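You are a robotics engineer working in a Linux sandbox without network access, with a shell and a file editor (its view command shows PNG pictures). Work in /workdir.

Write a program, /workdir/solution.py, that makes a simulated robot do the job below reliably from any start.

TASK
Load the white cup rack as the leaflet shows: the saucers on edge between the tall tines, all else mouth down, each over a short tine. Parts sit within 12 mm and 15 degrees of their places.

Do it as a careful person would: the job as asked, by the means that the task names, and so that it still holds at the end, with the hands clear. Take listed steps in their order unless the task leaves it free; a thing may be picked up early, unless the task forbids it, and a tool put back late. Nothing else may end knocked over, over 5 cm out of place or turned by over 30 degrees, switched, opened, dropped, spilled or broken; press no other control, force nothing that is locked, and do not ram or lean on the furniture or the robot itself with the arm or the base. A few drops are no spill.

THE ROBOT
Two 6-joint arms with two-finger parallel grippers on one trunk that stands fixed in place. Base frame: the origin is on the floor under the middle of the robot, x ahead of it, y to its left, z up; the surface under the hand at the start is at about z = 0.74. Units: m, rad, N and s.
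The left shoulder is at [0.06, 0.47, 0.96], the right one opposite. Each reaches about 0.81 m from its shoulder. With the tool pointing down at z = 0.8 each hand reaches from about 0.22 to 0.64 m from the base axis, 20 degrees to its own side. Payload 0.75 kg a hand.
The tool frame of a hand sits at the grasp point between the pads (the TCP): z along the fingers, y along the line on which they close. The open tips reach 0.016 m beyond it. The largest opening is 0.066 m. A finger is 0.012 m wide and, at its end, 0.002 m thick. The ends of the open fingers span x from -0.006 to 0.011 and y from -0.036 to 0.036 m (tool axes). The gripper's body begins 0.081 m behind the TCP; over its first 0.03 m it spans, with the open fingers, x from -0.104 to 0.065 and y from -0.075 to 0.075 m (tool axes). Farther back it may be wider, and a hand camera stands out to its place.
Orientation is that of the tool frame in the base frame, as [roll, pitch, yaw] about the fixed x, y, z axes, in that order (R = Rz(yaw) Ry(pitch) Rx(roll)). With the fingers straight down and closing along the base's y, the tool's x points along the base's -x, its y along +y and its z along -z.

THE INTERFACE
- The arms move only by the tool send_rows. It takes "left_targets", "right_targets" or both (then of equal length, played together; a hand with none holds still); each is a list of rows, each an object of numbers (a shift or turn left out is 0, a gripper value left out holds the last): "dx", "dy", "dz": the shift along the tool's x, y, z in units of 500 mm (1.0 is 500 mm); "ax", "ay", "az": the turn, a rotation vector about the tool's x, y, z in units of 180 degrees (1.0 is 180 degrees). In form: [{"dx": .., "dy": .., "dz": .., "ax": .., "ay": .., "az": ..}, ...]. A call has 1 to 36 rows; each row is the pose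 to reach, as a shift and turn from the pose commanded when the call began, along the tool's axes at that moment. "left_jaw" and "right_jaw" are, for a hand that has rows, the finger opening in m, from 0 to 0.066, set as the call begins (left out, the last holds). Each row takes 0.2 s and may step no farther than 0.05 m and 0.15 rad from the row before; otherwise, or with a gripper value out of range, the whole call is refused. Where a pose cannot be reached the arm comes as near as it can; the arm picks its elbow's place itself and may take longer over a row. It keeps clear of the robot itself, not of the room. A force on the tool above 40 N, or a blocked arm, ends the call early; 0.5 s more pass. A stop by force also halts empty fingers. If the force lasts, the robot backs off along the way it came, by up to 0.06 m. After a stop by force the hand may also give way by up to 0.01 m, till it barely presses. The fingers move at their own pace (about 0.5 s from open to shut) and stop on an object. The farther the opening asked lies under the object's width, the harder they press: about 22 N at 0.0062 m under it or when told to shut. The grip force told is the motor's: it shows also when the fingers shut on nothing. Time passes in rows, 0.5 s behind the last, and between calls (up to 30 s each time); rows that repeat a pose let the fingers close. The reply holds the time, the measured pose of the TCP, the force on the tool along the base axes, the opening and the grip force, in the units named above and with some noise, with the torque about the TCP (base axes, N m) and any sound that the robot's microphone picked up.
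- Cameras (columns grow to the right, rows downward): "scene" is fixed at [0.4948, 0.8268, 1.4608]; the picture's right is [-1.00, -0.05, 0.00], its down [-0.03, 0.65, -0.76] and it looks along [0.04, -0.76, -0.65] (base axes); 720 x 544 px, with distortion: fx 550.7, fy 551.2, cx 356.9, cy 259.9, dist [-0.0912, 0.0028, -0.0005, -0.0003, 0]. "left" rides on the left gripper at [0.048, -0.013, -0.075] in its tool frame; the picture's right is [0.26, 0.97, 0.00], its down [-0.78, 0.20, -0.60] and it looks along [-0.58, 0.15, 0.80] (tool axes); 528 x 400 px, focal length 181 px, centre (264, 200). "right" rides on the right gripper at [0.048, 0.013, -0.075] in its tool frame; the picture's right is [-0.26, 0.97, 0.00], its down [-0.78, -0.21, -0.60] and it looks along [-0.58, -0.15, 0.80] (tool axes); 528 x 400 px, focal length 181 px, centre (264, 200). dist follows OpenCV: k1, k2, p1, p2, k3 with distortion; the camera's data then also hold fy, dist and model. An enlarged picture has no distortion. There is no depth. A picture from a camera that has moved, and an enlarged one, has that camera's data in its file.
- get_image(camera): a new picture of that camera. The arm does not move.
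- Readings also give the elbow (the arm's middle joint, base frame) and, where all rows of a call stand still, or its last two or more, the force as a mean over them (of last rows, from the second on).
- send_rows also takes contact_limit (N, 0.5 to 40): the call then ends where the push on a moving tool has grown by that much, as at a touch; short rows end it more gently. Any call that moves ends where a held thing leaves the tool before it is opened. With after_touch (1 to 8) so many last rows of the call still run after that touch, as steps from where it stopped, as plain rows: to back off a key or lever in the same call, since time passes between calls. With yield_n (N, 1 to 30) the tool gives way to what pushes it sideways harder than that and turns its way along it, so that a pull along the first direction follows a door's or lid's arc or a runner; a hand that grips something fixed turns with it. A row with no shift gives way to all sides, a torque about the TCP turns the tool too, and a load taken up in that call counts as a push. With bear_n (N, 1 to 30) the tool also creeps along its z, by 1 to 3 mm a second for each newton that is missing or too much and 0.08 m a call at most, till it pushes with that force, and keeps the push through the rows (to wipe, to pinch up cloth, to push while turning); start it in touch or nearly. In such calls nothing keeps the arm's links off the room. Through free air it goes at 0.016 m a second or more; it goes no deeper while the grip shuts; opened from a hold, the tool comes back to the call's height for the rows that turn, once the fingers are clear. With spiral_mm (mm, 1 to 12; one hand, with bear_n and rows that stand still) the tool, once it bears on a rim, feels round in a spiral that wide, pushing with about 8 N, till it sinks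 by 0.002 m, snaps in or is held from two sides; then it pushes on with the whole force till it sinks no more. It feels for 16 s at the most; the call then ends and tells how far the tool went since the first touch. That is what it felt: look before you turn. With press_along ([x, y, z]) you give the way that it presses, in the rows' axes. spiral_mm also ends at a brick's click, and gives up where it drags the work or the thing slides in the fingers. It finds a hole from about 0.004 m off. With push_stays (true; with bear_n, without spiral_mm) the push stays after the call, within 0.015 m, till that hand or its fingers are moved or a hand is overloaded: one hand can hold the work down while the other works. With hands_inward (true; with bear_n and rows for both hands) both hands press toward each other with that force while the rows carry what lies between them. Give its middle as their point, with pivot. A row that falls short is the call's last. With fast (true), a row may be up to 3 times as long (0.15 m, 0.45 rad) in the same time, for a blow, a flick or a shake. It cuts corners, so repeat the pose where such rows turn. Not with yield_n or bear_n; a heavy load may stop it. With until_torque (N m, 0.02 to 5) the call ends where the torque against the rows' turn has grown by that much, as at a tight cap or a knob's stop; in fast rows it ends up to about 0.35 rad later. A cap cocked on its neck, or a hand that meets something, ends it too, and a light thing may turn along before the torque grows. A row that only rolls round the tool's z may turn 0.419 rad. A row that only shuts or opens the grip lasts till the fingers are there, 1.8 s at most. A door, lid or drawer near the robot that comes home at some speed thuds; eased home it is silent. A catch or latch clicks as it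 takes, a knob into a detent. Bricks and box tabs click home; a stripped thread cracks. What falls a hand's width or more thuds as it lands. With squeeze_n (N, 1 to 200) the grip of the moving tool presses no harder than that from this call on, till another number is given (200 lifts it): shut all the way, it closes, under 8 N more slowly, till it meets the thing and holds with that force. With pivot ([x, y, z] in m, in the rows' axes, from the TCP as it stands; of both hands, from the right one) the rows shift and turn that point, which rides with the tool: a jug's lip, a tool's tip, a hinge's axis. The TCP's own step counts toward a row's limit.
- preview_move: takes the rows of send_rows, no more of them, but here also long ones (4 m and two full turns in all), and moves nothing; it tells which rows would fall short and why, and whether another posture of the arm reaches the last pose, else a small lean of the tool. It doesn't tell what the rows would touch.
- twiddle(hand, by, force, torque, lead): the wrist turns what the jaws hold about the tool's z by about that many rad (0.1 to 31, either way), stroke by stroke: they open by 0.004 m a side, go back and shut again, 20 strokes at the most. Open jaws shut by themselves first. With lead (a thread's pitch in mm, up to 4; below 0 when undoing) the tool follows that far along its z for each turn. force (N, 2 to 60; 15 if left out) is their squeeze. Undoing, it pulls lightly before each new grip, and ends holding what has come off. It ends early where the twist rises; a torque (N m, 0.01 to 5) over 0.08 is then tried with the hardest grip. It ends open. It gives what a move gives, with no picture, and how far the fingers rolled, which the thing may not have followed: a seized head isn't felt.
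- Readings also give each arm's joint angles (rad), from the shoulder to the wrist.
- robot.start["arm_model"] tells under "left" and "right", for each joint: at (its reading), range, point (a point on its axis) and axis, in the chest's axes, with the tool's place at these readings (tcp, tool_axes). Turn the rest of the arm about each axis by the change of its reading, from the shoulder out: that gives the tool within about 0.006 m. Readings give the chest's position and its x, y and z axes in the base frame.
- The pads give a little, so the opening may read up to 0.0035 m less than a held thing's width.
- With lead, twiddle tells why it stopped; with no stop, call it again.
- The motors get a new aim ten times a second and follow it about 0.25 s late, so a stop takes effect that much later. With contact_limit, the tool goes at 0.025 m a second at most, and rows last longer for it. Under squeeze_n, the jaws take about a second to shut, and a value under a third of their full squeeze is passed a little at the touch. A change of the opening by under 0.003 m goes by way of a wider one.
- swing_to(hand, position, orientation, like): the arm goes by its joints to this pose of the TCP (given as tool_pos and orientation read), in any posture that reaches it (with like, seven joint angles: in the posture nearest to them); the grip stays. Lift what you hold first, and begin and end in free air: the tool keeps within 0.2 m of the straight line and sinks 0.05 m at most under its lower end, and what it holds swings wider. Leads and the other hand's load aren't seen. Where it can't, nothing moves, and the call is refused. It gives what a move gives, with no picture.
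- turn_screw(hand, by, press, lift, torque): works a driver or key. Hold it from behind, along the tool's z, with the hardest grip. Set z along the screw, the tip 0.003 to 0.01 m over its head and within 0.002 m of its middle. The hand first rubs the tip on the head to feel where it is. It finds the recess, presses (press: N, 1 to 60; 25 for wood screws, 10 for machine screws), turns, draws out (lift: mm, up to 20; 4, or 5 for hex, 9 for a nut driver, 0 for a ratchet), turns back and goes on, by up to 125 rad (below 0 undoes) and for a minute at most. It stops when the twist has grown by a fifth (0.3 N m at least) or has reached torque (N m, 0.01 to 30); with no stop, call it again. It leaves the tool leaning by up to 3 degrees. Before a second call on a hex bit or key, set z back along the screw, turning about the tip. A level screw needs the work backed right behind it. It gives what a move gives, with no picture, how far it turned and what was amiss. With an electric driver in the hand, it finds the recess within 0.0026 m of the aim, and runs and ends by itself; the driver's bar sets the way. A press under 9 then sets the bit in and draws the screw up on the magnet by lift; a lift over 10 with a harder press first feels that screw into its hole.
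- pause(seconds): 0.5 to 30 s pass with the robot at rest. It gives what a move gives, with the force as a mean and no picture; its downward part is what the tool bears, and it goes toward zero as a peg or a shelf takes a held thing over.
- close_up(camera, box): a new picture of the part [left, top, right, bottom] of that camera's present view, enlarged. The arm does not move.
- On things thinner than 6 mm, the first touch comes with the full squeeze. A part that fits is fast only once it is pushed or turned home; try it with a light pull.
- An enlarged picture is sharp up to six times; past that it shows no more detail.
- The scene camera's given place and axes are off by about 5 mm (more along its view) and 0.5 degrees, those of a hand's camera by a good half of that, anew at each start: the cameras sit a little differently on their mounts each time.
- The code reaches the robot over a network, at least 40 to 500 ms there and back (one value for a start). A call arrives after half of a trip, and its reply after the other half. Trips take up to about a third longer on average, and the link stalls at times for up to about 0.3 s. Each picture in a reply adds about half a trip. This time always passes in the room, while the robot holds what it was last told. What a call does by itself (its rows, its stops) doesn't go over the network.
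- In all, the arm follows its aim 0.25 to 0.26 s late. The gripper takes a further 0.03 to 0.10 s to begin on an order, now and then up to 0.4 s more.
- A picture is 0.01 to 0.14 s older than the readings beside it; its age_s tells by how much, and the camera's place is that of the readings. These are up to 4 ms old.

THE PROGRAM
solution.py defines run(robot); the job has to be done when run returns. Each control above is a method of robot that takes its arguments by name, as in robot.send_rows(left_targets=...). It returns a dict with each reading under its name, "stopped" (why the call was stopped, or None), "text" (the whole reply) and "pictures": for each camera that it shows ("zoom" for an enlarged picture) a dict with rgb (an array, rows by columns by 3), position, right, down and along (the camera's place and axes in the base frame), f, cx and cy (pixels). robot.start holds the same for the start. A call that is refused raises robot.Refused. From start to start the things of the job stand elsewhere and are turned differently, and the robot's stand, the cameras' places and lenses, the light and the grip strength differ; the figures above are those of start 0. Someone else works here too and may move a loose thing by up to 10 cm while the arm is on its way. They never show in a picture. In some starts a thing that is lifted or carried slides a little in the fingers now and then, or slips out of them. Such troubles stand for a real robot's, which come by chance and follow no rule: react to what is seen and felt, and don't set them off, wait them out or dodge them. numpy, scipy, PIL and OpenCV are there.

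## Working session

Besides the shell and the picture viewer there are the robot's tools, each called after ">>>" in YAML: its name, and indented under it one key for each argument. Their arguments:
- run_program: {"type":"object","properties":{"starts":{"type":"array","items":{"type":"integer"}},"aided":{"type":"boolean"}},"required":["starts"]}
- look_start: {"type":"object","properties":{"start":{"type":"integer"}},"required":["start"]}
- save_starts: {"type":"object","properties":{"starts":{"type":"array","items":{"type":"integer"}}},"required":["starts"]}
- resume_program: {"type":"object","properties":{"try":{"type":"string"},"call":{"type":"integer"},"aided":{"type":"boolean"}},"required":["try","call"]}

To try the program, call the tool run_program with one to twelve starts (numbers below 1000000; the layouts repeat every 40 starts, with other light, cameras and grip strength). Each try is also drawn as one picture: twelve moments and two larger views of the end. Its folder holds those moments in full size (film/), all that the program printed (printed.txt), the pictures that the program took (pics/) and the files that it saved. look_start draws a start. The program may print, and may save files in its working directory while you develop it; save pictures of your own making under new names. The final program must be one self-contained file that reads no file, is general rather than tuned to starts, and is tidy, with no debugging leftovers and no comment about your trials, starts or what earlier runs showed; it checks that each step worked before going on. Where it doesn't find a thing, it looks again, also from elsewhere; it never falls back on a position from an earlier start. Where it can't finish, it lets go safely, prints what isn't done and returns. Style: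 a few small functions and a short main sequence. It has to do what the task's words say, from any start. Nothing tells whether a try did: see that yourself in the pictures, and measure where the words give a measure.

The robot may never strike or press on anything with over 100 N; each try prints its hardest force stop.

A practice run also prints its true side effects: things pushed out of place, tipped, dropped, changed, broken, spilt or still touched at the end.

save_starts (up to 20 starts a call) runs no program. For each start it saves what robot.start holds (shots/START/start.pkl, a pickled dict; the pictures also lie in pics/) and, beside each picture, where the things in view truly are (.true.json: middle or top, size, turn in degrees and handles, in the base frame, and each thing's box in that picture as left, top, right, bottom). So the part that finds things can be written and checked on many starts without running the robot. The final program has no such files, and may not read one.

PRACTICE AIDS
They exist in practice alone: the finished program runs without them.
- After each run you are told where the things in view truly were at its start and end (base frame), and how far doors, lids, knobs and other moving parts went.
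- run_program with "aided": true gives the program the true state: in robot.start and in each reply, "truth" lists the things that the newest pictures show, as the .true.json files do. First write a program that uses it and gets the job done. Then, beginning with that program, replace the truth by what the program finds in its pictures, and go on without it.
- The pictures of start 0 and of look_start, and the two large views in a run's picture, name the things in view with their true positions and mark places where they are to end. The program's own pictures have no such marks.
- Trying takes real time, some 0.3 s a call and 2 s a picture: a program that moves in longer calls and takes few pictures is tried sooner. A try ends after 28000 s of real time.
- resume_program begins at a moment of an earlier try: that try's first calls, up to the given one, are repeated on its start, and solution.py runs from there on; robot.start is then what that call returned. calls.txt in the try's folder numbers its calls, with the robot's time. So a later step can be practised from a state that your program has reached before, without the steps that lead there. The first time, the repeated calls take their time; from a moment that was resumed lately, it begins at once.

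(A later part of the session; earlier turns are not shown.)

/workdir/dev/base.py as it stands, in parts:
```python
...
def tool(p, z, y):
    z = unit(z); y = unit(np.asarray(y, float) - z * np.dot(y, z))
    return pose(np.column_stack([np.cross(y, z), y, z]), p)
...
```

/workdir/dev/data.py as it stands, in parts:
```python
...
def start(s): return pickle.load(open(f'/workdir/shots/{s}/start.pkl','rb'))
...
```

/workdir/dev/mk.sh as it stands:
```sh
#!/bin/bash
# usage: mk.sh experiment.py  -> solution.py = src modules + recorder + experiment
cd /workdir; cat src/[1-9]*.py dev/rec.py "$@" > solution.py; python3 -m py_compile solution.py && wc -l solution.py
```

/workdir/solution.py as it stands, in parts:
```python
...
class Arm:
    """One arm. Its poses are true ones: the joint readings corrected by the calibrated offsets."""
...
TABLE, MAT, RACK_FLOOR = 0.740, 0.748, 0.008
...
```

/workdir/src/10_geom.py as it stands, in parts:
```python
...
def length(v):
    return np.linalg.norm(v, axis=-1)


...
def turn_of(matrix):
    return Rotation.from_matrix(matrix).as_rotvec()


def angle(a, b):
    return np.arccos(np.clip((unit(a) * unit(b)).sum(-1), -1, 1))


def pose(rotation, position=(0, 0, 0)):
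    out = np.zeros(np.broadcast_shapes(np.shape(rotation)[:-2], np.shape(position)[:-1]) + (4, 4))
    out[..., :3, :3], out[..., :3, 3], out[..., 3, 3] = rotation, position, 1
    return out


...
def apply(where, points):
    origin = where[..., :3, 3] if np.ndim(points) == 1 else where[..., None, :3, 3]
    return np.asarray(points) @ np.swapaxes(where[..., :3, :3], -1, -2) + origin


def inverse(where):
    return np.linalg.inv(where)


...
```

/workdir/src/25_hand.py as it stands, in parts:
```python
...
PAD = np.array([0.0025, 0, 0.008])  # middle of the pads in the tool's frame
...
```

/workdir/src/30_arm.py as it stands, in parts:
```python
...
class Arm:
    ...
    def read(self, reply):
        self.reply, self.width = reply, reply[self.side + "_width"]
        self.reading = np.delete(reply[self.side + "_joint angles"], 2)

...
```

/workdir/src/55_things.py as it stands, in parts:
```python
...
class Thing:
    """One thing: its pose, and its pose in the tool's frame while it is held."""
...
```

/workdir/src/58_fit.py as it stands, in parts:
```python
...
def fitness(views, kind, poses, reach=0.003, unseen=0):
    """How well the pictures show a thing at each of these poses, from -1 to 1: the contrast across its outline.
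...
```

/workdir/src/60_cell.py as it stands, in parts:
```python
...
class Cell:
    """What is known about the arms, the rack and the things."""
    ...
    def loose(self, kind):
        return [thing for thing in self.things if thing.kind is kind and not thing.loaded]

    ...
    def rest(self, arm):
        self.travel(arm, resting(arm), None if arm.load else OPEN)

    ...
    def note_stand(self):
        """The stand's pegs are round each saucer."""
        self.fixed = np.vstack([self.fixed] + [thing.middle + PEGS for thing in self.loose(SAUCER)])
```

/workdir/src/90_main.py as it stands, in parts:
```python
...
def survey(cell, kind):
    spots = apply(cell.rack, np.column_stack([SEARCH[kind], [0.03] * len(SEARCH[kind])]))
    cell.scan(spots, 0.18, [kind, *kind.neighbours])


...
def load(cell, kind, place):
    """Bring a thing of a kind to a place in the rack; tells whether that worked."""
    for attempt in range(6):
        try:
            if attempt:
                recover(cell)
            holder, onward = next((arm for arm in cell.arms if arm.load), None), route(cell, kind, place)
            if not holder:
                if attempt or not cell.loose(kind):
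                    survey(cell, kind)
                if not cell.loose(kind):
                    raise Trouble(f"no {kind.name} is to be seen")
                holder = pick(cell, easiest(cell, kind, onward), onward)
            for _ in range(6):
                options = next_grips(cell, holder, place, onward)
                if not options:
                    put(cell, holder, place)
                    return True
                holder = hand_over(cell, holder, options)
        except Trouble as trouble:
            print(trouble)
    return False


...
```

```bash
cd /workdir; cat > dev/rec.py <<'EOF'

# ---- development recorder
import builtins, io, pickle, time, traceback
np.set_printoptions(precision=4, suppress=True, linewidth=200)
OUT = io.StringIO(); LOG = []; KEEP = dict(snap={}, fits=[]); R = [None]
def print(*a): builtins.print('%4d' % (R[0].n if R[0] else 0), *a, file=OUT)
def diff(A, B): return np.r_[(B[:3, 3] - A[:3, 3]) * 1000, np.degrees(turn_of(B[:3, :3] @ A[:3, :3].T))].round(1)
class Rec:
    def __init__(s, robot): s.r, s.start, s.Refused, s.n, s.truth, s.t = robot, robot.start, robot.Refused, 0, robot.start.get('truth'), 0; R[0] = s
    def __getattr__(s, name):
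        def call(**kw):
            out = getattr(s.r, name)(**kw); s.n += 1
            s.truth = out.get('truth'); s.t = out.get('t', s.t)
            snd = [l for l in out['text'].split('\n') if any(w in l.lower() for w in ('sound', 'thud', 'heard', 'left the', 'slip'))]
            if snd: print('   TEXT', str(snd)[:200])
            LOG.append((name, {k: v for k, v in kw.items() if 'targets' not in k}, {k: v for k, v in out.items() if k != 'pictures'})); return out
        return call
def recorded(main):
    def run(robot):
        try: main(Rec(robot))
        except Exception: print(traceback.format_exc())
        print('end t %.0f cpu %.0f' % (R[0].t, time.process_time()))
        open('out.txt', 'w').write(OUT.getvalue())
        pickle.dump(dict(log=LOG, start=robot.start, keep=KEEP), open('log.pkl', 'wb'))
    return run
def mm(v): return (np.asarray(v) * 1000).round(1)
def deg(a): return int(round(np.degrees(a)))
def truth_near(kind, point):
    c = [t for t in R[0].truth or [] if t['name'].endswith(kind.name)]
    if not c or 'fix' not in KEEP: return None
    t = min(c, key=lambda t: length(apply(KEEP['fix'], t['centre']) - point))
    return dict(t, at=apply(KEEP['fix'], t['centre']))
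def vs_truth(kind, P, tool=None):
    t = truth_near(kind, P[:3, 3])
    if t is None: return 'no truth'
    d = t['at'] - P[:3, 3]
    return 'true-est %s%s tilt true %d est %d yaw %d' % (mm(d if tool is None else d @ tool[:3, :3]), '' if tool is None else '(tool)', t['tilt'], deg(angle(P[:3, 2], Z)), t['yaw'])
def grip_text(thing):
    g = inverse(thing.grip); p = apply(g, PAD)
    if thing.kind is SAUCER: return 'r%.0f z%.1f slant %d lean %d' % (1000 * length(p[:2]), 1000 * p[2], deg(angle(g[:3, 2] * [1, 1, 0], -p * [1, 1, 0])), deg(np.arcsin(g[2, 2])))
    return 'phi %d h %.0f off %.1f' % (deg(angle(g[:3, 2], -Z)), 1000 * p[2], 1000 * length(p[:2]))
def wrap(owner, name, before=None, after=None):
    f = owner[name] if isinstance(owner, dict) else getattr(owner, name)
    def g(*a, **k):
        memo = before(*a, **k) if before else None
        r = f(*a, **k)
        if after: after(r, memo, *a)
        return r
    owner.__setitem__(name, g) if isinstance(owner, dict) else setattr(owner, name, g)
G = globals()
def snapshot(cell):
    KEEP['snap'][R[0].n] = dict(arms=[{k: np.copy(getattr(a, k)) for k in ('offset', 'mount', 'told_mount', 'aim', 'way', 'trim')} for a in cell.arms],
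        cell={k: v for k, v in vars(cell).items() if k not in ('arms', 'things')}, fix=KEEP.get('fix'),
        things=[dict(vars(t), kind=KINDS.index(t.kind)) for t in cell.things], loads=[a.load and dict(vars(a.load), kind=KINDS.index(a.load.kind)) for a in cell.arms])
def restore(robot, run, n):
    D = pickle.load(open('/workdir/runs/%s/log.pkl' % run, 'rb')); now = robot.start; S = D['keep']['snap'][n]
    robot.start = D['start']; cell = Cell.__new__(Cell); cell.arms = [Arm(robot, 'left'), Arm(robot, 'right')]; robot.n = n
    def thing(d): t = Thing.__new__(Thing); vars(t).update(d, kind=KINDS[d['kind']]); return t
    for a, d, l in zip(cell.arms, S['arms'], S['loads']): vars(a).update(d); a.read(now); a.load = l and thing(l)
    vars(cell).update(S['cell']); cell.things = [thing(d) for d in S['things']]; KEEP['fix'] = S['fix']
    return cell
def after_cell(r, m, cell, arms):
    sau = [t['centre'] for t in R[0].start.get('truth') or [] if 'saucer' in t['name']]
    KEEP.update(rack=cell.rack, cal={a.side: (a.offset, a.mount, a.told_mount) for a in arms})
    if sau:
        KEEP['fix'] = cell.rack @ inverse(pose(np.eye(3), [sau[0][0] - .090, max(t[1] for t in sau) - .399, MAT]))
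    print('rack', mm(cell.rack[:3, 3]), 'leaflet', mm(apply(inverse(cell.rack), cell.leaflet[:3, 3])), 't %.0f' % R[0].t); snapshot(cell)
wrap(Cell, '__init__', after=after_cell)
wrap(View, '__init__', after=lambda r, m, v, p: setattr(v, 'n', R[0].n))
def keep_fit(tag, views, kind, *poses):
    KEEP['fits'].append((R[0].n, tag, KINDS.index(kind) if kind in KINDS else -1, [(v.n, v.pose, v.focal, v.centre, np.packbits(v.hidden)) for v in views], poses))
def after_scan(r, m, cell, spots, radius, kinds):
    print('scan', *['%s %s %.2f t%d;' % (t.kind.name[-5:], mm(apply(inverse(cell.rack), t.middle)).round(), t.seen, deg(angle(t.pose[:3, 2], Z))) for t in cell.loose(kinds[0])])
    keep_fit('scan', r, kinds[0], *[t.pose for t in cell.loose(kinds[0])])
wrap(Cell, 'scan', after=after_scan)
def before_load(cell, kind, place): snapshot(cell); print('==== load', kind.name, mm(apply(inverse(cell.rack), place[:3, 3])), 't %.0f' % R[0].t)
wrap(G, 'load', before_load)
wrap(G, 'close_on', lambda arm, thing: print('  before closing', arm.side, vs_truth(thing.kind, thing.pose, arm.pose)),
     lambda r, m, arm, thing: print('  closed', arm.side, 'w %.1f' % (1000 * arm.width), grip_text(thing), 'tool tilt', deg(angle(arm.pose[:3, 2], -Z)), vs_truth(thing.kind, arm.pose @ thing.grip, arm.pose)))
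def after_check(views, guess, cell, arm):
    t = arm.load; d = diff(inverse(arm.pose) @ guess, t.grip)
    print('  check', arm.side, 'w %.1f' % (1000 * arm.width), 'moved', d, grip_text(t), 'fit %.2f' % fitness(views, t.kind, t.pose)[0], vs_truth(t.kind, t.pose, arm.pose))
    keep_fit('check', views, t.kind, guess, t.pose)
wrap(G, 'check_grip', lambda cell, arm: arm.pose @ arm.load.grip, after_check)
wrap(G, 'hand_over', lambda cell, *a: (snapshot(cell), print(' handover')))
wrap(G, 'put', lambda cell, *a: (snapshot(cell), print(' put')))
def after_refine(r, m, views, kind, guesses, *a):
    if sys._getframe(2).f_code.co_name in ('pick', 'put'):
        print('  refined', diff(guesses, r), 'fit %.2f' % fitness(views, kind, r)[0], vs_truth(kind, r)); keep_fit(sys._getframe(2).f_code.co_name, views, kind, guesses, r)
import sys
wrap(G, 'refine', after=after_refine)
def after_approach(r, m, arm, tool, *a):
    if length(diff(tool, arm.pose)[:3]) > 2.5: print('    approach missed', diff(tool, arm.pose), 'force', arm.reply[arm.side + '_force'])
wrap(G, 'approach', after=after_approach)
EOF
cat > dev/full.py <<'EOF'
run = recorded(run)
EOF
cat > dev/e8.py <<'EOF'
@recorded
def run(robot):
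    cell = Cell([Arm(robot, "left"), Arm(robot, "right")])
    for kind in KINDS:
        survey(cell, kind)
        if kind is SAUCER:
            cell.note_stand()
        for place in (cell.rack @ kind.places)[:2]:
            if not load(cell, kind, place):
                print(f"not done: a {kind.name} is not in the rack"); return
        for arm in cell.arms:
            cell.rest(arm)
EOF
sed -i 's/for attempt in range(6)/for attempt in range(2)/' src/90_main.py; dev/mk.sh dev/e8.py
```

```text
1240 solution.py
```

>>> run_program:
  starts: [1,11]
  aided: true

```text
start 1: the program ran to its end; ended at 419 s after 192 calls; force stops 0; side effects: cr cup1 is still touched; picture: runs/013_start1/film.png
truly, at the start (base frame, m): espresso saucer middle [0.52, 0.399, 0.808], turned -90.0 degrees; espresso saucer middle [0.52, 0.353, 0.808], turned -90.0 degrees; espresso saucer middle [0.52, 0.307, 0.808], turned -90.0 degrees; espresso saucer middle [0.52, 0.261, 0.808], turned -90.0 degrees; espresso cup middle [0.405, 0.38, 0.775], turned -90.0 degrees; espresso cup middle [0.405, 0.285, 0.775], turned -90.0 degrees; espresso cup middle [0.313, 0.38, 0.775], turned -90.0 degrees; espresso cup middle [0.313, 0.285, 0.775], turned -90.0 degrees; shot glass middle [0.604, -0.433, 0.778], turned -67.0 degrees; shot glass middle [0.498, -0.509, 0.76], turned 13.0 degrees; shot glass middle [0.567, -0.246, 0.778], turned 74.0 degrees; shot glass middle [0.701, -0.287, 0.77], turned -108.0 degrees; egg cup middle [0.388, -0.28, 0.77], turned -90.0 degrees; egg cup middle [0.388, -0.372, 0.77], turned -90.0 degrees; egg cup middle [0.307, -0.263, 0.77], turned -86.0 degrees; egg cup middle [0.316, -0.366, 0.77], turned -5.0 degrees
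truly, at the end (base frame, m): espresso saucer middle [0.52, 0.399, 0.808], turned -90.0 degrees; espresso saucer middle [0.504, 0.014, 0.817], turned -4.0 degrees; espresso saucer middle [0.504, 0.058, 0.818], turned -4.0 degrees; espresso cup middle [0.405, 0.38, 0.775], turned -90.0 degrees; espresso cup middle [0.389, 0.053, 0.862], turned 3.0 degrees; espresso cup middle [0.313, 0.38, 0.775], turned -90.0 degrees; espresso cup middle [0.313, 0.285, 0.775], turned -90.0 degrees; shot glass middle [0.604, -0.433, 0.778], turned -67.0 degrees; shot glass middle [0.498, -0.509, 0.76], turned 13.0 degrees; shot glass middle [0.567, -0.246, 0.778], turned 74.0 degrees; shot glass middle [0.701, -0.287, 0.77], turned -108.0 degrees; egg cup middle [0.388, -0.28, 0.77], turned -90.0 degrees; egg cup middle [0.388, -0.372, 0.77], turned -90.0 degrees; egg cup middle [0.307, -0.263, 0.77], turned -86.0 degrees; egg cup middle [0.316, -0.366, 0.77], turned -5.0 degrees; cup rack middle [0.428, 0.0, 0.793], turned -90.0 degrees

start 11: the program ran to its end; ended at 1005 s after 528 calls; force stops 1, the hardest at 40 N; side effects: none; picture: runs/013_start11/film.png
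truly, at the start (base frame, m): espresso saucer middle [0.57, 0.399, 0.808], turned -90.0 degrees; espresso saucer middle [0.57, 0.353, 0.808], turned -90.0 degrees; espresso saucer middle [0.57, 0.307, 0.808], turned -90.0 degrees; espresso saucer middle [0.57, 0.261, 0.808], turned -90.0 degrees; espresso cup middle [0.455, 0.38, 0.775], turned -90.0 degrees; espresso cup middle [0.443, 0.278, 0.775], turned 126.0 degrees; espresso cup middle [0.363, 0.38, 0.775], turned -90.0 degrees; espresso cup middle [0.353, 0.275, 0.775], turned -135.0 degrees; shot glass middle [0.635, -0.249, 0.778], turned -81.0 degrees; shot glass middle [0.446, -0.501, 0.76], turned -9.0 degrees; shot glass middle [0.769, -0.3, 0.77], turned 43.0 degrees; shot glass middle [0.527, -0.305, 0.778], turned 9.0 degrees; egg cup middle [0.438, -0.28, 0.77], turned -90.0 degrees; egg cup middle [0.438, -0.372, 0.77], turned -90.0 degrees; egg cup middle [0.356, -0.28, 0.77], turned -90.0 degrees; egg cup middle [0.345, -0.379, 0.77], turned 158.0 degrees
truly, at the end (base frame, m): espresso saucer middle [0.554, 0.014, 0.817], turned -2.0 degrees; espresso saucer middle [0.554, 0.059, 0.817], turned -2.0 degrees; espresso saucer middle [0.57, 0.307, 0.808], turned -90.0 degrees; espresso saucer middle [0.57, 0.261, 0.808], turned -90.0 degrees; espresso cup middle [0.444, 0.141, 0.783], turned 4.0 degrees; espresso cup middle [0.443, 0.278, 0.775], turned 126.0 degrees; espresso cup middle [0.449, 0.058, 0.783], turned 165.0 degrees; espresso cup middle [0.353, 0.275, 0.775], turned -135.0 degrees; shot glass middle [0.635, -0.249, 0.778], turned -81.0 degrees; shot glass middle [0.578, -0.06, 0.786], turned -38.0 degrees; shot glass middle [0.769, -0.3, 0.77], turned 43.0 degrees; shot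 glass middle [0.579, -0.143, 0.786], turned 67.0 degrees; egg cup middle [0.449, -0.144, 0.778], turned -48.0 degrees; egg cup middle [0.445, -0.066, 0.778], turned -33.0 degrees; egg cup middle [0.356, -0.28, 0.77], turned -90.0 degrees; egg cup middle [0.345, -0.379, 0.77], turned 158.0 degrees
```

```bash
cd /workdir; cat runs/013_start11/out.txt | cut -c1-220
```

```text
  57 rack [472.8   4.  748.3] leaflet [237.3  58.4  -8. ] t 152
  61 scan aucer [ 89. 354.  60.] 0.60 t87; aucer [ 88. 308.  57.] 0.55 t90; aucer [ 89. 399.  60.] 0.62 t88;
  61 ==== load saucer [74.3 12.5 69. ] t 188
  65 scan aucer [ 88. 308.  57.] 0.55 t90; aucer [ 89. 354.  59.] 0.63 t87; aucer [ 89. 399.  58.] 0.67 t88;
  69   refined [ 0.2  0.6  0.  -0.  -0.  -1.5] fit 0.62 true-est [ 1.  -0.7  1.5] tilt true 89 est 88 yaw -90
  76     approach missed [-2.3 -0.7 -3.  -0.   0.7 -0.3] force [-10.1, 1.1, 2.8]
  76   before closing left true-est [-1.7 -0.4 -1. ](tool) tilt true 89 est 88 yaw -90
  77   closed left w 4.2 r38 z1.6 slant 28 lean -11 tool tilt 29 true-est [-1.7 -1.2 -1. ](tool) tilt true 89 est 88 yaw -100
  78  put
  84   check left w 4.2 moved [-0.1  0.3  3.4  1.6  3.1 -0.1] r41 z3.5 slant 26 lean -12 fit 0.62 true-est [-0.5 -1.  -1.1](tool) tilt true 90 est 89 yaw 0
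  89     approach missed [-1.4  1.3 -5.1  0.7  0.5 -0. ] force [-8.2, 16.2, -2.0]
  93     approach missed [ 1.9  0.9 -3.9  0.  -0.1 -0. ] force [1.5, 0.9, 1.1]
  99   refined [ 1.1  1.8 -1.5 -1.1  5.3 -2.7] fit 0.62 true-est [-1.4 -0.3  1.5] tilt true 88 est 89 yaw -2
 100 ==== load saucer [74.3 57.5 69. ] t 246
 104 scan aucer [ 89. 307.  58.] 0.67 t88; aucer [ 89. 356.  58.] 0.67 t91;
 107   refined [ 0.2  0.5  0.   0.   0.  -0.1] fit 0.66 true-est [ 1.2 -3.6  1.6] tilt true 89 est 91 yaw -90
 111   before closing left true-est [-1.8 -3.1 -2.1](tool) tilt true 89 est 91 yaw -90
 112   closed left w 4.6 r40 z1.6 slant 17 lean -11 tool tilt 19 true-est [-1.9 -3.1 -2.3](tool) tilt true 90 est 91 yaw 172
 113  put
 119   check left w 3.9 moved [-0.5  0.6  1.6 -0.   2.  -0.1] r41 z2.5 slant 16 lean -11 fit 0.65 true-est [ 0.4 -2.6 -1.3](tool) tilt true 89 est 90 yaw -2
 126     approach missed [-0.5 -3.4  8.  -0.3 -1.  -0.7] force [0.2, -10.5, 15.5]
 128 the left arm was stopped: stopped in row 1 (left hand): the force on the tool passed its limit at 40 N (the readings are from after the stop); the commanded pose is now the measured one
 132  put
 137   check left w 4.1 moved [ 0.6 -0.5 -0.4  1.  -9.8 -2.9] r41 z3.3 slant 17 lean -13 fit 0.64 true-est [ 0.6 -1.6 -1.6](tool) tilt true 89 est 88 yaw -3
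 143     approach missed [-0.   1.4 -5.5  0.5  0.5 -0. ] force [-7.3, 12.1, -0.6]
 147     approach missed [-0.1  0.2 -2.5  0.1 -0.2  0.3] force [7.3, -7.8, 1.7]
 155   refined [-0.   1.9 -1.8 -1.9  2.9 -1.9] fit 0.61 true-est [-0.3 -0.4  1.8] tilt true 88 est 88 yaw -2
 162 scan o cup [-118.  381.   27.] 0.72 t0; o cup [-27. 381.  27.] 0.72 t0; o cup [-127.  276.   25.] 0.75 t0; o cup [-36. 278.  24.] 0.71 t0;
 162 ==== load espresso cup [-33.   53.5  35. ] t 344
 166 scan o cup [-127.  276.   25.] 0.75 t0; o cup [-36. 278.  24.] 0.71 t0; o cup [-26. 380.  26.] 0.76 t0; o cup [-117.  380.   27.] 0.77 t0;
 169   refined [-0.2  0.6  0.   0.   0.   3.4] fit 0.78 true-est [ 0.5 -1.   0. ] tilt true 0 est 0 yaw -90
 176   before closing left true-est [-0.8 -0.8 -0. ](tool) tilt true 0 est 0 yaw -90
 177   closed left w 50.4 phi 0 h 4 off 0.0 tool tilt 0 true-est [-0.5 -0.2 -0. ](tool) tilt true 0 est 0 yaw -90
 178  handover
 183   check left w 50.4 moved [-0.7  1.7  3.2  0.6 -2.6  1.2] phi 3 h 7 off 1.8 fit 0.51 true-est [ 0.7 -1.3 -0.6](tool) tilt true 72 est 71 yaw -18
 191   before closing right true-est [-1.5  0.3 -0.2](tool) tilt true 72 est 71 yaw -18
 192   closed right w 52.4 phi 150 h 6 off 1.6 tool tilt 80 true-est [-1.  -0.7  0.8](tool) tilt true 72 est 71 yaw -18
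 195  put
 202   check right w 52.4 moved [ 3.7  2.9 -3.2  2.3 -3.  -1.3] phi 147 h 10 off 2.7 fit 0.58 true-est [-2.4 -1.3  6.4](tool) tilt true 177 est 177 yaw 167
 215   refined [ 1.3  3.7  0.7  4.7 -0.4  3.2] fit 0.78 true-est [ 0.7  0.8 -0.7] tilt true 180 est 175 yaw 165
 216 ==== load espresso cup [-33.  141.5  35. ] t 440
 220 scan o cup [-127.  276.   25.] 0.75 t0; o cup [-25. 382.  27.] 0.78 t0; o cup [-37. 281.  26.] 0.71 t0;
 223   refined [-0.3 -0.5  0.   0.   0.   5.2] fit 0.79 true-est [ 0.5 -1.3  0.1] tilt true 0 est 0 yaw -90
 230     approach missed [-1.2  1.  -3.2  0.2  0.4  0.1] force [0.5, -0.2, -0.8]
 230   before closing left true-est [-0.8 -1.1 -0.1](tool) tilt true 0 est 0 yaw -90
 231   closed left w 50.4 phi 0 h 2 off 1.5 tool tilt 0 true-est [-0.5 -0.8 -0.1](tool) tilt true 0 est 0 yaw -90
 232  handover
 238   check left w 50.4 moved [-0.6  0.5  1.6 -2.6 -3.   1.9] phi 4 h 4 off 1.9 fit 0.52 true-est [ 0.2 -1.3  0.5](tool) tilt true 72 est 69 yaw -52
 242     approach missed [ 0.1  0.2  2.7  0.5 -0.3 -0.1] force [6.9, 8.7, 5.8]
 245   before closing right true-est [ 0.4 -1.  -1.1](tool) tilt true 72 est 69 yaw -52
 246   closed right w 51.4 phi 90 h -5 off 0.7 tool tilt 25 true-est [ 0.5 -2.1 -0.9](tool) tilt true 72 est 69 yaw -52
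 249  handover
 254   check right w 51.4 moved [-3.6 -1.8  0.3  1.3 -0.6 -0.5] phi 89 h -8 off 1.9 fit 0.55 true-est [3.  0.6 0.7](tool) tilt true 111 est 109 yaw -107
 261     approach missed [-0.  -0.3 -2.8 -0.3  0.2 -0. ] force [3.8, -6.6, 1.6]
 261   before closing left true-est [-0.  -1.4 -2.6](tool) tilt true 111 est 109 yaw -107
 262   closed left w 51.9 phi 180 h -6 off 2.6 tool tilt 70 true-est [-0.6  0.4 -2.3](tool) tilt true 111 est 109 yaw -106
 265  put
 270   check left w 51.9 moved [-1.3  1.9 -2.9 -0.1 -0.2  0.7] phi 180 h -3 off 2.4 fit 0.63 true-est [-0.3 -0.7 -0.3](tool) tilt true 177 est 179 yaw 3
 279   refined [-1.6  0.1  2.8  2.   1.5  1.2] fit 0.66 true-est [-1.4 -0.6 -2.8] tilt true 180 est 177 yaw 4
 294 scan glass [  48. -307.   31.] 0.63 t0; glass [ -33. -502.   13.] 0.72 t84; glass [ 156. -251.   30.] 0.61 t0; glass [ 290. -302.   22.] 0.68 t0;
 294 ==== load shot glass [ 99. -65.  38.] t 584
 298 scan glass [  48. -307.   31.] 0.63 t0; glass [ 156. -251.   30.] 0.61 t0; glass [ 290. -302.   22.] 0.68 t0; glass [ -34. -503.   12.] 0.82 t84;
 303   refined [ 0.3  1.2  0.  -0.  -0.   0.2] fit 0.64 true-est [-0.7  0.9  0.3] tilt true 85 est 84 yaw -9
 306   before closing right true-est [ 0.4 -0.8 -0.9](tool) tilt true 85 est 84 yaw -9
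 307   closed right w 42.3 phi 135 h 12 off 1.7 tool tilt 51 true-est [ 1.  -0.8 -1.7](tool) tilt true 84 est 84 yaw -8
 308  put
 315   check right w 42.3 moved [ 3.2  2.9  1.6  1.4 -0.4 -2.9] phi 134 h 13 off 3.5 fit 0.65 true-est [ 0.8 -2.  -1. ](tool) tilt true 179 est 179 yaw -35
 326   refined [-0.7  3.7  0.6  1.5 -3.2  6. ] fit 0.42 true-est [-0.4  1.3 -0.6] tilt true 180 est 177 yaw -38
 327 ==== load shot glass [  99. -142.   38.] t 660
 331 scan glass [ 156. -251.   30.] 0.61 t0; glass [ 290. -302.   22.] 0.68 t0; glass [  47. -306.   30.] 0.71 t0;
 335   refined [0.7 1.  0.  0.  0.  0.9] fit 0.74 true-est [-0.4  0.1 -0.4] tilt true 0 est 0 yaw 9
 337   before closing right true-est [0.3 0.2 0.4](tool) tilt true 0 est 0 yaw 9
 338   closed right w 42.3 phi 0 h 13 off 1.0 tool tilt 0 true-est [ 0.3 -0.1  0.4](tool) tilt true 0 est 0 yaw 9
 339  handover
 344   check right w 41.9 moved [-1.1  1.2  2.2 -0.8 -1.  -0.1] phi 1 h 15 off 2.0 fit 0.65 true-est [ 1.   1.1 -0.1](tool) tilt true 69 est 70 yaw 16
 352     approach missed [-0.6  1.1 -4.3  0.2  0.5 -0.1] force [-8.7, 9.1, -1.7]
 352   before closing left true-est [ 0.8 -0.3 -1.7](tool) tilt true 69 est 70 yaw 16
 353   closed left w 37.4 phi 89 h -3 off 4.3 tool tilt 23 true-est [ 0.3 -0.4 -1.7](tool) tilt true 69 est 70 yaw 15
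 356  handover
 361   check left w 37.4 moved [-0.1  0.4 -0.6  0.2 -0.9  1.5] phi 88 h -3 off 4.8 fit 0.58 true-est [-0.  -0.6 -0.4](tool) tilt true 87 est 87 yaw 84
 369   before closing right true-est [ 0.9 -0.4  0.9](tool) tilt true 87 est 87 yaw 85
 370   closed right w 37.5 phi 165 h -13 off 1.8 tool tilt 82 true-est [ 0.9 -1.4  0.9](tool) tilt true 88 est 87 yaw 85
 373  put
 379   check right w 37.2 moved [-1.6 -0.5 -0.9  0.3 -2.6  2.1] phi 167 h -12 off 1.2 fit 0.69 true-est [-0.4  0.3 -0.4](tool) tilt true 179 est 178 yaw 66
 387     approach missed [-0.4  0.1 -3.4  0.1  0.3 -0. ] force [19.8, 10.5, 6.7]
 392   refined [-0.1 -1.4  0.6 -0.7 -0.5 -2.3] fit 0.74 true-est [ 0.2  0.4 -0.6] tilt true 180 est 179 yaw 67
 399 scan g cup [ -39. -375.   21.] 0.74 t0; g cup [-134. -382.   23.] 0.76 t0; g cup [ -40. -282.   22.] 0.70 t0; g cup [-123. -282.   25.] 0.77 t0;
 399 ==== load egg cup [-33. -65.  30.] t 785
 403 scan g cup [ -40. -282.   22.] 0.70 t0; g cup [-123. -282.   25.] 0.77 t0; g cup [ -40. -375.   21.] 0.81 t0; g cup [-134. -382.   23.] 0.78 t0;
 407   refined [-0.3  2.1  0.   0.   0.   0.3] fit 0.82 true-est [-1.6  0.6  0.8] tilt true 0 est 0 yaw -90
 412   before closing right true-est [ 1.4  1.  -0.8](tool) tilt true 0 est 0 yaw -90
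 413   closed right w 40.2 phi 0 h 3 off 0.4 tool tilt 0 true-est [ 0.7  0.3 -0.8](tool) tilt true 0 est 0 yaw -90
 414  handover
 419   check right w 40.2 moved [ 0.8  2.1  1.1  0.6  1.1 -0.2] phi 1 h 4 off 2.2 fit 0.56 true-est [-0.5  0.8  0.6](tool) tilt true 91 est 91 yaw 178
 426     approach missed [-0.1 -0.1 -3.4  0.1  0.1 -0.1] force [6.6, -5.5, 0.8]
 426   before closing left true-est [ 0.   0.3 -0.7](tool) tilt true 91 est 91 yaw 178
 427   closed left w 41.3 phi 150 h -5 off 4.2 tool tilt 60 true-est [ 0.   1.1 -0.7](tool) tilt true 91 est 91 yaw 178
 430  put
 437   check left w 41.2 moved [ 0.9  2.   1.8 -2.8  2.9 -1.2] phi 147 h -8 off 4.1 fit 0.69 true-est [-1.5 -1.7 -3.2](tool) tilt true 178 est 176 yaw -30
 448   refined [-1.2 -1.3  0.7  0.2  1.4  0.2] fit 0.76 true-est [-0.8  0.3 -0.7] tilt true 180 est 179 yaw -33
 449 ==== load egg cup [ -33. -142.   30.] t 875
 453 scan g cup [-134. -382.   23.] 0.78 t0; g cup [ -40. -281.   23.] 0.80 t0; g cup [-124. -281.   22.] 0.70 t0;
 458   refined [-0.6  0.9  0.   0.   0.  -4.1] fit 0.81 true-est [-0.9  0.  -0.7] tilt true 0 est 0 yaw -90
 462     approach missed [-2.8 -1.3 -5.6 -0.5  0.7 -0.3] force [2.6, 0.2, -3.1]
 464   before closing right true-est [ 27.  -76.8   0.7](tool) tilt true 0 est 0 yaw -97
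 465 the right hand did not get hold of the egg cup
 474 scan g cup [-134. -382.   23.] 0.76 t0; g cup [ -24. -364.   22.] 0.73 t0; g cup [-123. -282.   24.] 0.77 t0;
 478 scan g cup [-134. -382.   23.] 0.76 t0; g cup [-123. -282.   24.] 0.77 t0; g cup [ -25. -363.   22.] 0.80 t0;
 483   refined [-0.2  2.4  0.   0.   0.  -6.1] fit 0.82 true-est [-1.   0.5  0.1] tilt true 0 est 0 yaw -97
 487     approach missed [-2.  -0.5 -1.7 -0.1  0.4 -0. ] force [-12.6, -4.8, -0.6]
 489   before closing right true-est [ 0.8  0.8 -0.1](tool) tilt true 0 est 0 yaw -97
 490   closed right w 43.3 phi 0 h 11 off 1.3 tool tilt 0 true-est [ 1.5  0.7 -0.1](tool) tilt true 0 est 0 yaw -96
 491  handover
 496   check right w 43.3 moved [ 0.2  1.8  1.7 -0.2  2.9 -0.5] phi 3 h 12 off 1.9 fit 0.60 true-est [-0.5  1.   0.4](tool) tilt true 71 est 71 yaw -136
 503   before closing left true-est [ 0.3 -1.7 -0.7](tool) tilt true 70 est 71 yaw -136
 504   closed left w 41.2 phi 135 h -5 off 1.0 tool tilt 65 true-est [ 0.4  0.8 -0.9](tool) tilt true 70 est 71 yaw -134
 507  put
 514   check left w 41.2 moved [ 2.7  0.1 -0.9 -2.   1.9 -1. ] phi 133 h -7 off 3.4 fit 0.73 true-est [-1.5 -1.3  0.1](tool) tilt true 177 est 178 yaw -46
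 518     approach missed [ 0.   1.  -3.5  0.4  0.2 -0.1] force [-4.4, 5.9, 0.5]
 525   refined [ 2.1 -1.5  3.1 -3.5  0.4  3.6] fit 0.72 true-est [-0.1 -0.5 -3.1] tilt true 180 est 176 yaw -48
 528 end t 1006 cpu 120
```

```bash
cd /workdir; cat runs/013_start1/out.txt | cut -c1-220
```

```text
  57 rack [427.5  -1.5 748.9] leaflet [264.9  91.6  -8. ] t 156
  61 scan aucer [ 91. 400.  53.] 0.66 t90; aucer [ 90. 307.  60.] 0.60 t90; aucer [ 52. 402.  56.] 0.45 t95; aucer [ 91. 261.  59.] 0.52 t90; aucer [ 73. 357.  62.] 0.55 t94;
  61 ==== load saucer [74.3 12.5 69. ] t 190
  65 scan aucer [ 52. 402.  56.] 0.45 t95; aucer [ 91. 400.  58.] 0.66 t91; aucer [ 91. 353.  61.] 0.64 t90; aucer [ 90. 260.  59.] 0.66 t88; aucer [ 90. 306.  59.] 0.68 t89;
  70   refined [ 0.1  0.2  0.   0.   0.  -0.2] fit 0.66 true-est [0.1 0.7 1.2] tilt true 89 est 89 yaw -90
  73   before closing left true-est [-0.3  0.9 -1. ](tool) tilt true 89 est 89 yaw -90
  74   closed left w 4.5 r42 z1.6 slant 29 lean -10 tool tilt 20 true-est [-0.4 -0.5 -1.1](tool) tilt true 88 est 89 yaw -89
  75  put
  80   check left w 4.5 moved [-1.1  0.5  1.6  0.2  1.9 -0.9] r43 z2.7 slant 27 lean -10 fit 0.61 true-est [-1.6 -1.2 -1.1](tool) tilt true 89 est 89 yaw -2
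  98   refined [ 0.9  0.4 -1.5 -0.9 -7.7 -0.5] fit 0.60 true-est [-1.2  1.1  1.5] tilt true 88 est 89 yaw -4
  99 ==== load saucer [74.3 57.5 69. ] t 248
 103 scan aucer [ 52. 402.  56.] 0.45 t95; aucer [ 91. 400.  58.] 0.66 t91; aucer [ 91. 353.  61.] 0.64 t90; aucer [ 90. 260.  58.] 0.69 t89;
 108   refined [-0.3  0.1  0.   0.  -0.  -0. ] fit 0.67 true-est [-0.   1.1  1.6] tilt true 89 est 89 yaw -90
 115   before closing left true-est [-0.3  1.4 -1.3](tool) tilt true 89 est 89 yaw -90
 116   closed left w 4.3 r42 z1.6 slant 16 lean -12 tool tilt 18 true-est [-0.4  0.5 -1.5](tool) tilt true 89 est 89 yaw -92
 117  put
 122   check left w 4.3 moved [-1.  -0.1 -0.   0.6  3.  -0.2] r41 z1.9 slant 15 lean -12 fit 0.62 true-est [-1.6  0.3 -1. ](tool) tilt true 89 est 89 yaw -3
 135   refined [-0.3  1.8 -2.2 -0.2 -1.1 -0.5] fit 0.65 true-est [ 0.  -1.3  3.2] tilt true 89 est 90 yaw -4
 142 scan o cup [-24. 380.  29.] 0.74 t0; o cup [-116.  380.   28.] 0.73 t0; o cup [-115.  283.   19.] 0.70 t0; o cup [-23. 285.  30.] 0.76 t0;
 142 ==== load espresso cup [-33.   53.5  35. ] t 316
 146 scan o cup [-116.  380.   28.] 0.73 t0; o cup [-116.  285.   27.] 0.75 t0; o cup [-23. 380.  24.] 0.70 t0; o cup [-24. 285.  28.] 0.77 t0;
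 151   refined [-0.3  0.1  0.   0.   0.   0.7] fit 0.80 true-est [-0.8  0.2 -1. ] tilt true 0 est 0 yaw -90
 158   before closing left true-est [ 0.8 -0.3  1. ](tool) tilt true 0 est 0 yaw -90
 159   closed left w 51.9 phi 0 h 5 off 1.5 tool tilt 0 true-est [ 0.3 -0.2  1.1](tool) tilt true 0 est 0 yaw -90
 160  handover
 165   check left w 51.9 moved [-3.9  0.6  3.8 -0.1 -4.3 -0.5] phi 4 h 9 off 1.8 fit 0.57 true-est [ 1.4 -2.1 -2.3](tool) tilt true 91 est 91 yaw 1
 172     approach missed [-0.2 -0.  -4.2 -0.3  0.6 -0.2] force [7.0, 5.8, -2.2]
 172   before closing right true-est [ 2.6 -1.3  1.8](tool) tilt true 91 est 91 yaw 1
 173   closed right w 53.1 phi 165 h 6 off 4.4 tool tilt 74 true-est [ 2.6 -0.3  1.8](tool) tilt true 91 est 91 yaw 1
 176  put
 183   check right w 51.3 moved [ 10.9   2.5   6.1  -1.6 -23.4  -3.2] phi 172 h 2 off 13.7 fit 0.55 true-est [-11.3  -1.1  -7.2](tool) tilt true 171 est 157 yaw 173
 183 the espresso cup has slid in the fingers
 186  put
 192   check right w 50.8 moved [-4.8 -2.3 -5.8  1.1 27.7 -4. ] phi 160 h 3 off 10.5 fit 0.60 true-est [-1.4 -1.8 -0. ](tool) tilt true 146 est 152 yaw 3
 192 the espresso cup has slid in the fingers
 192 not done: a espresso cup is not in the rack
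 192 end t 418 cpu 58
```

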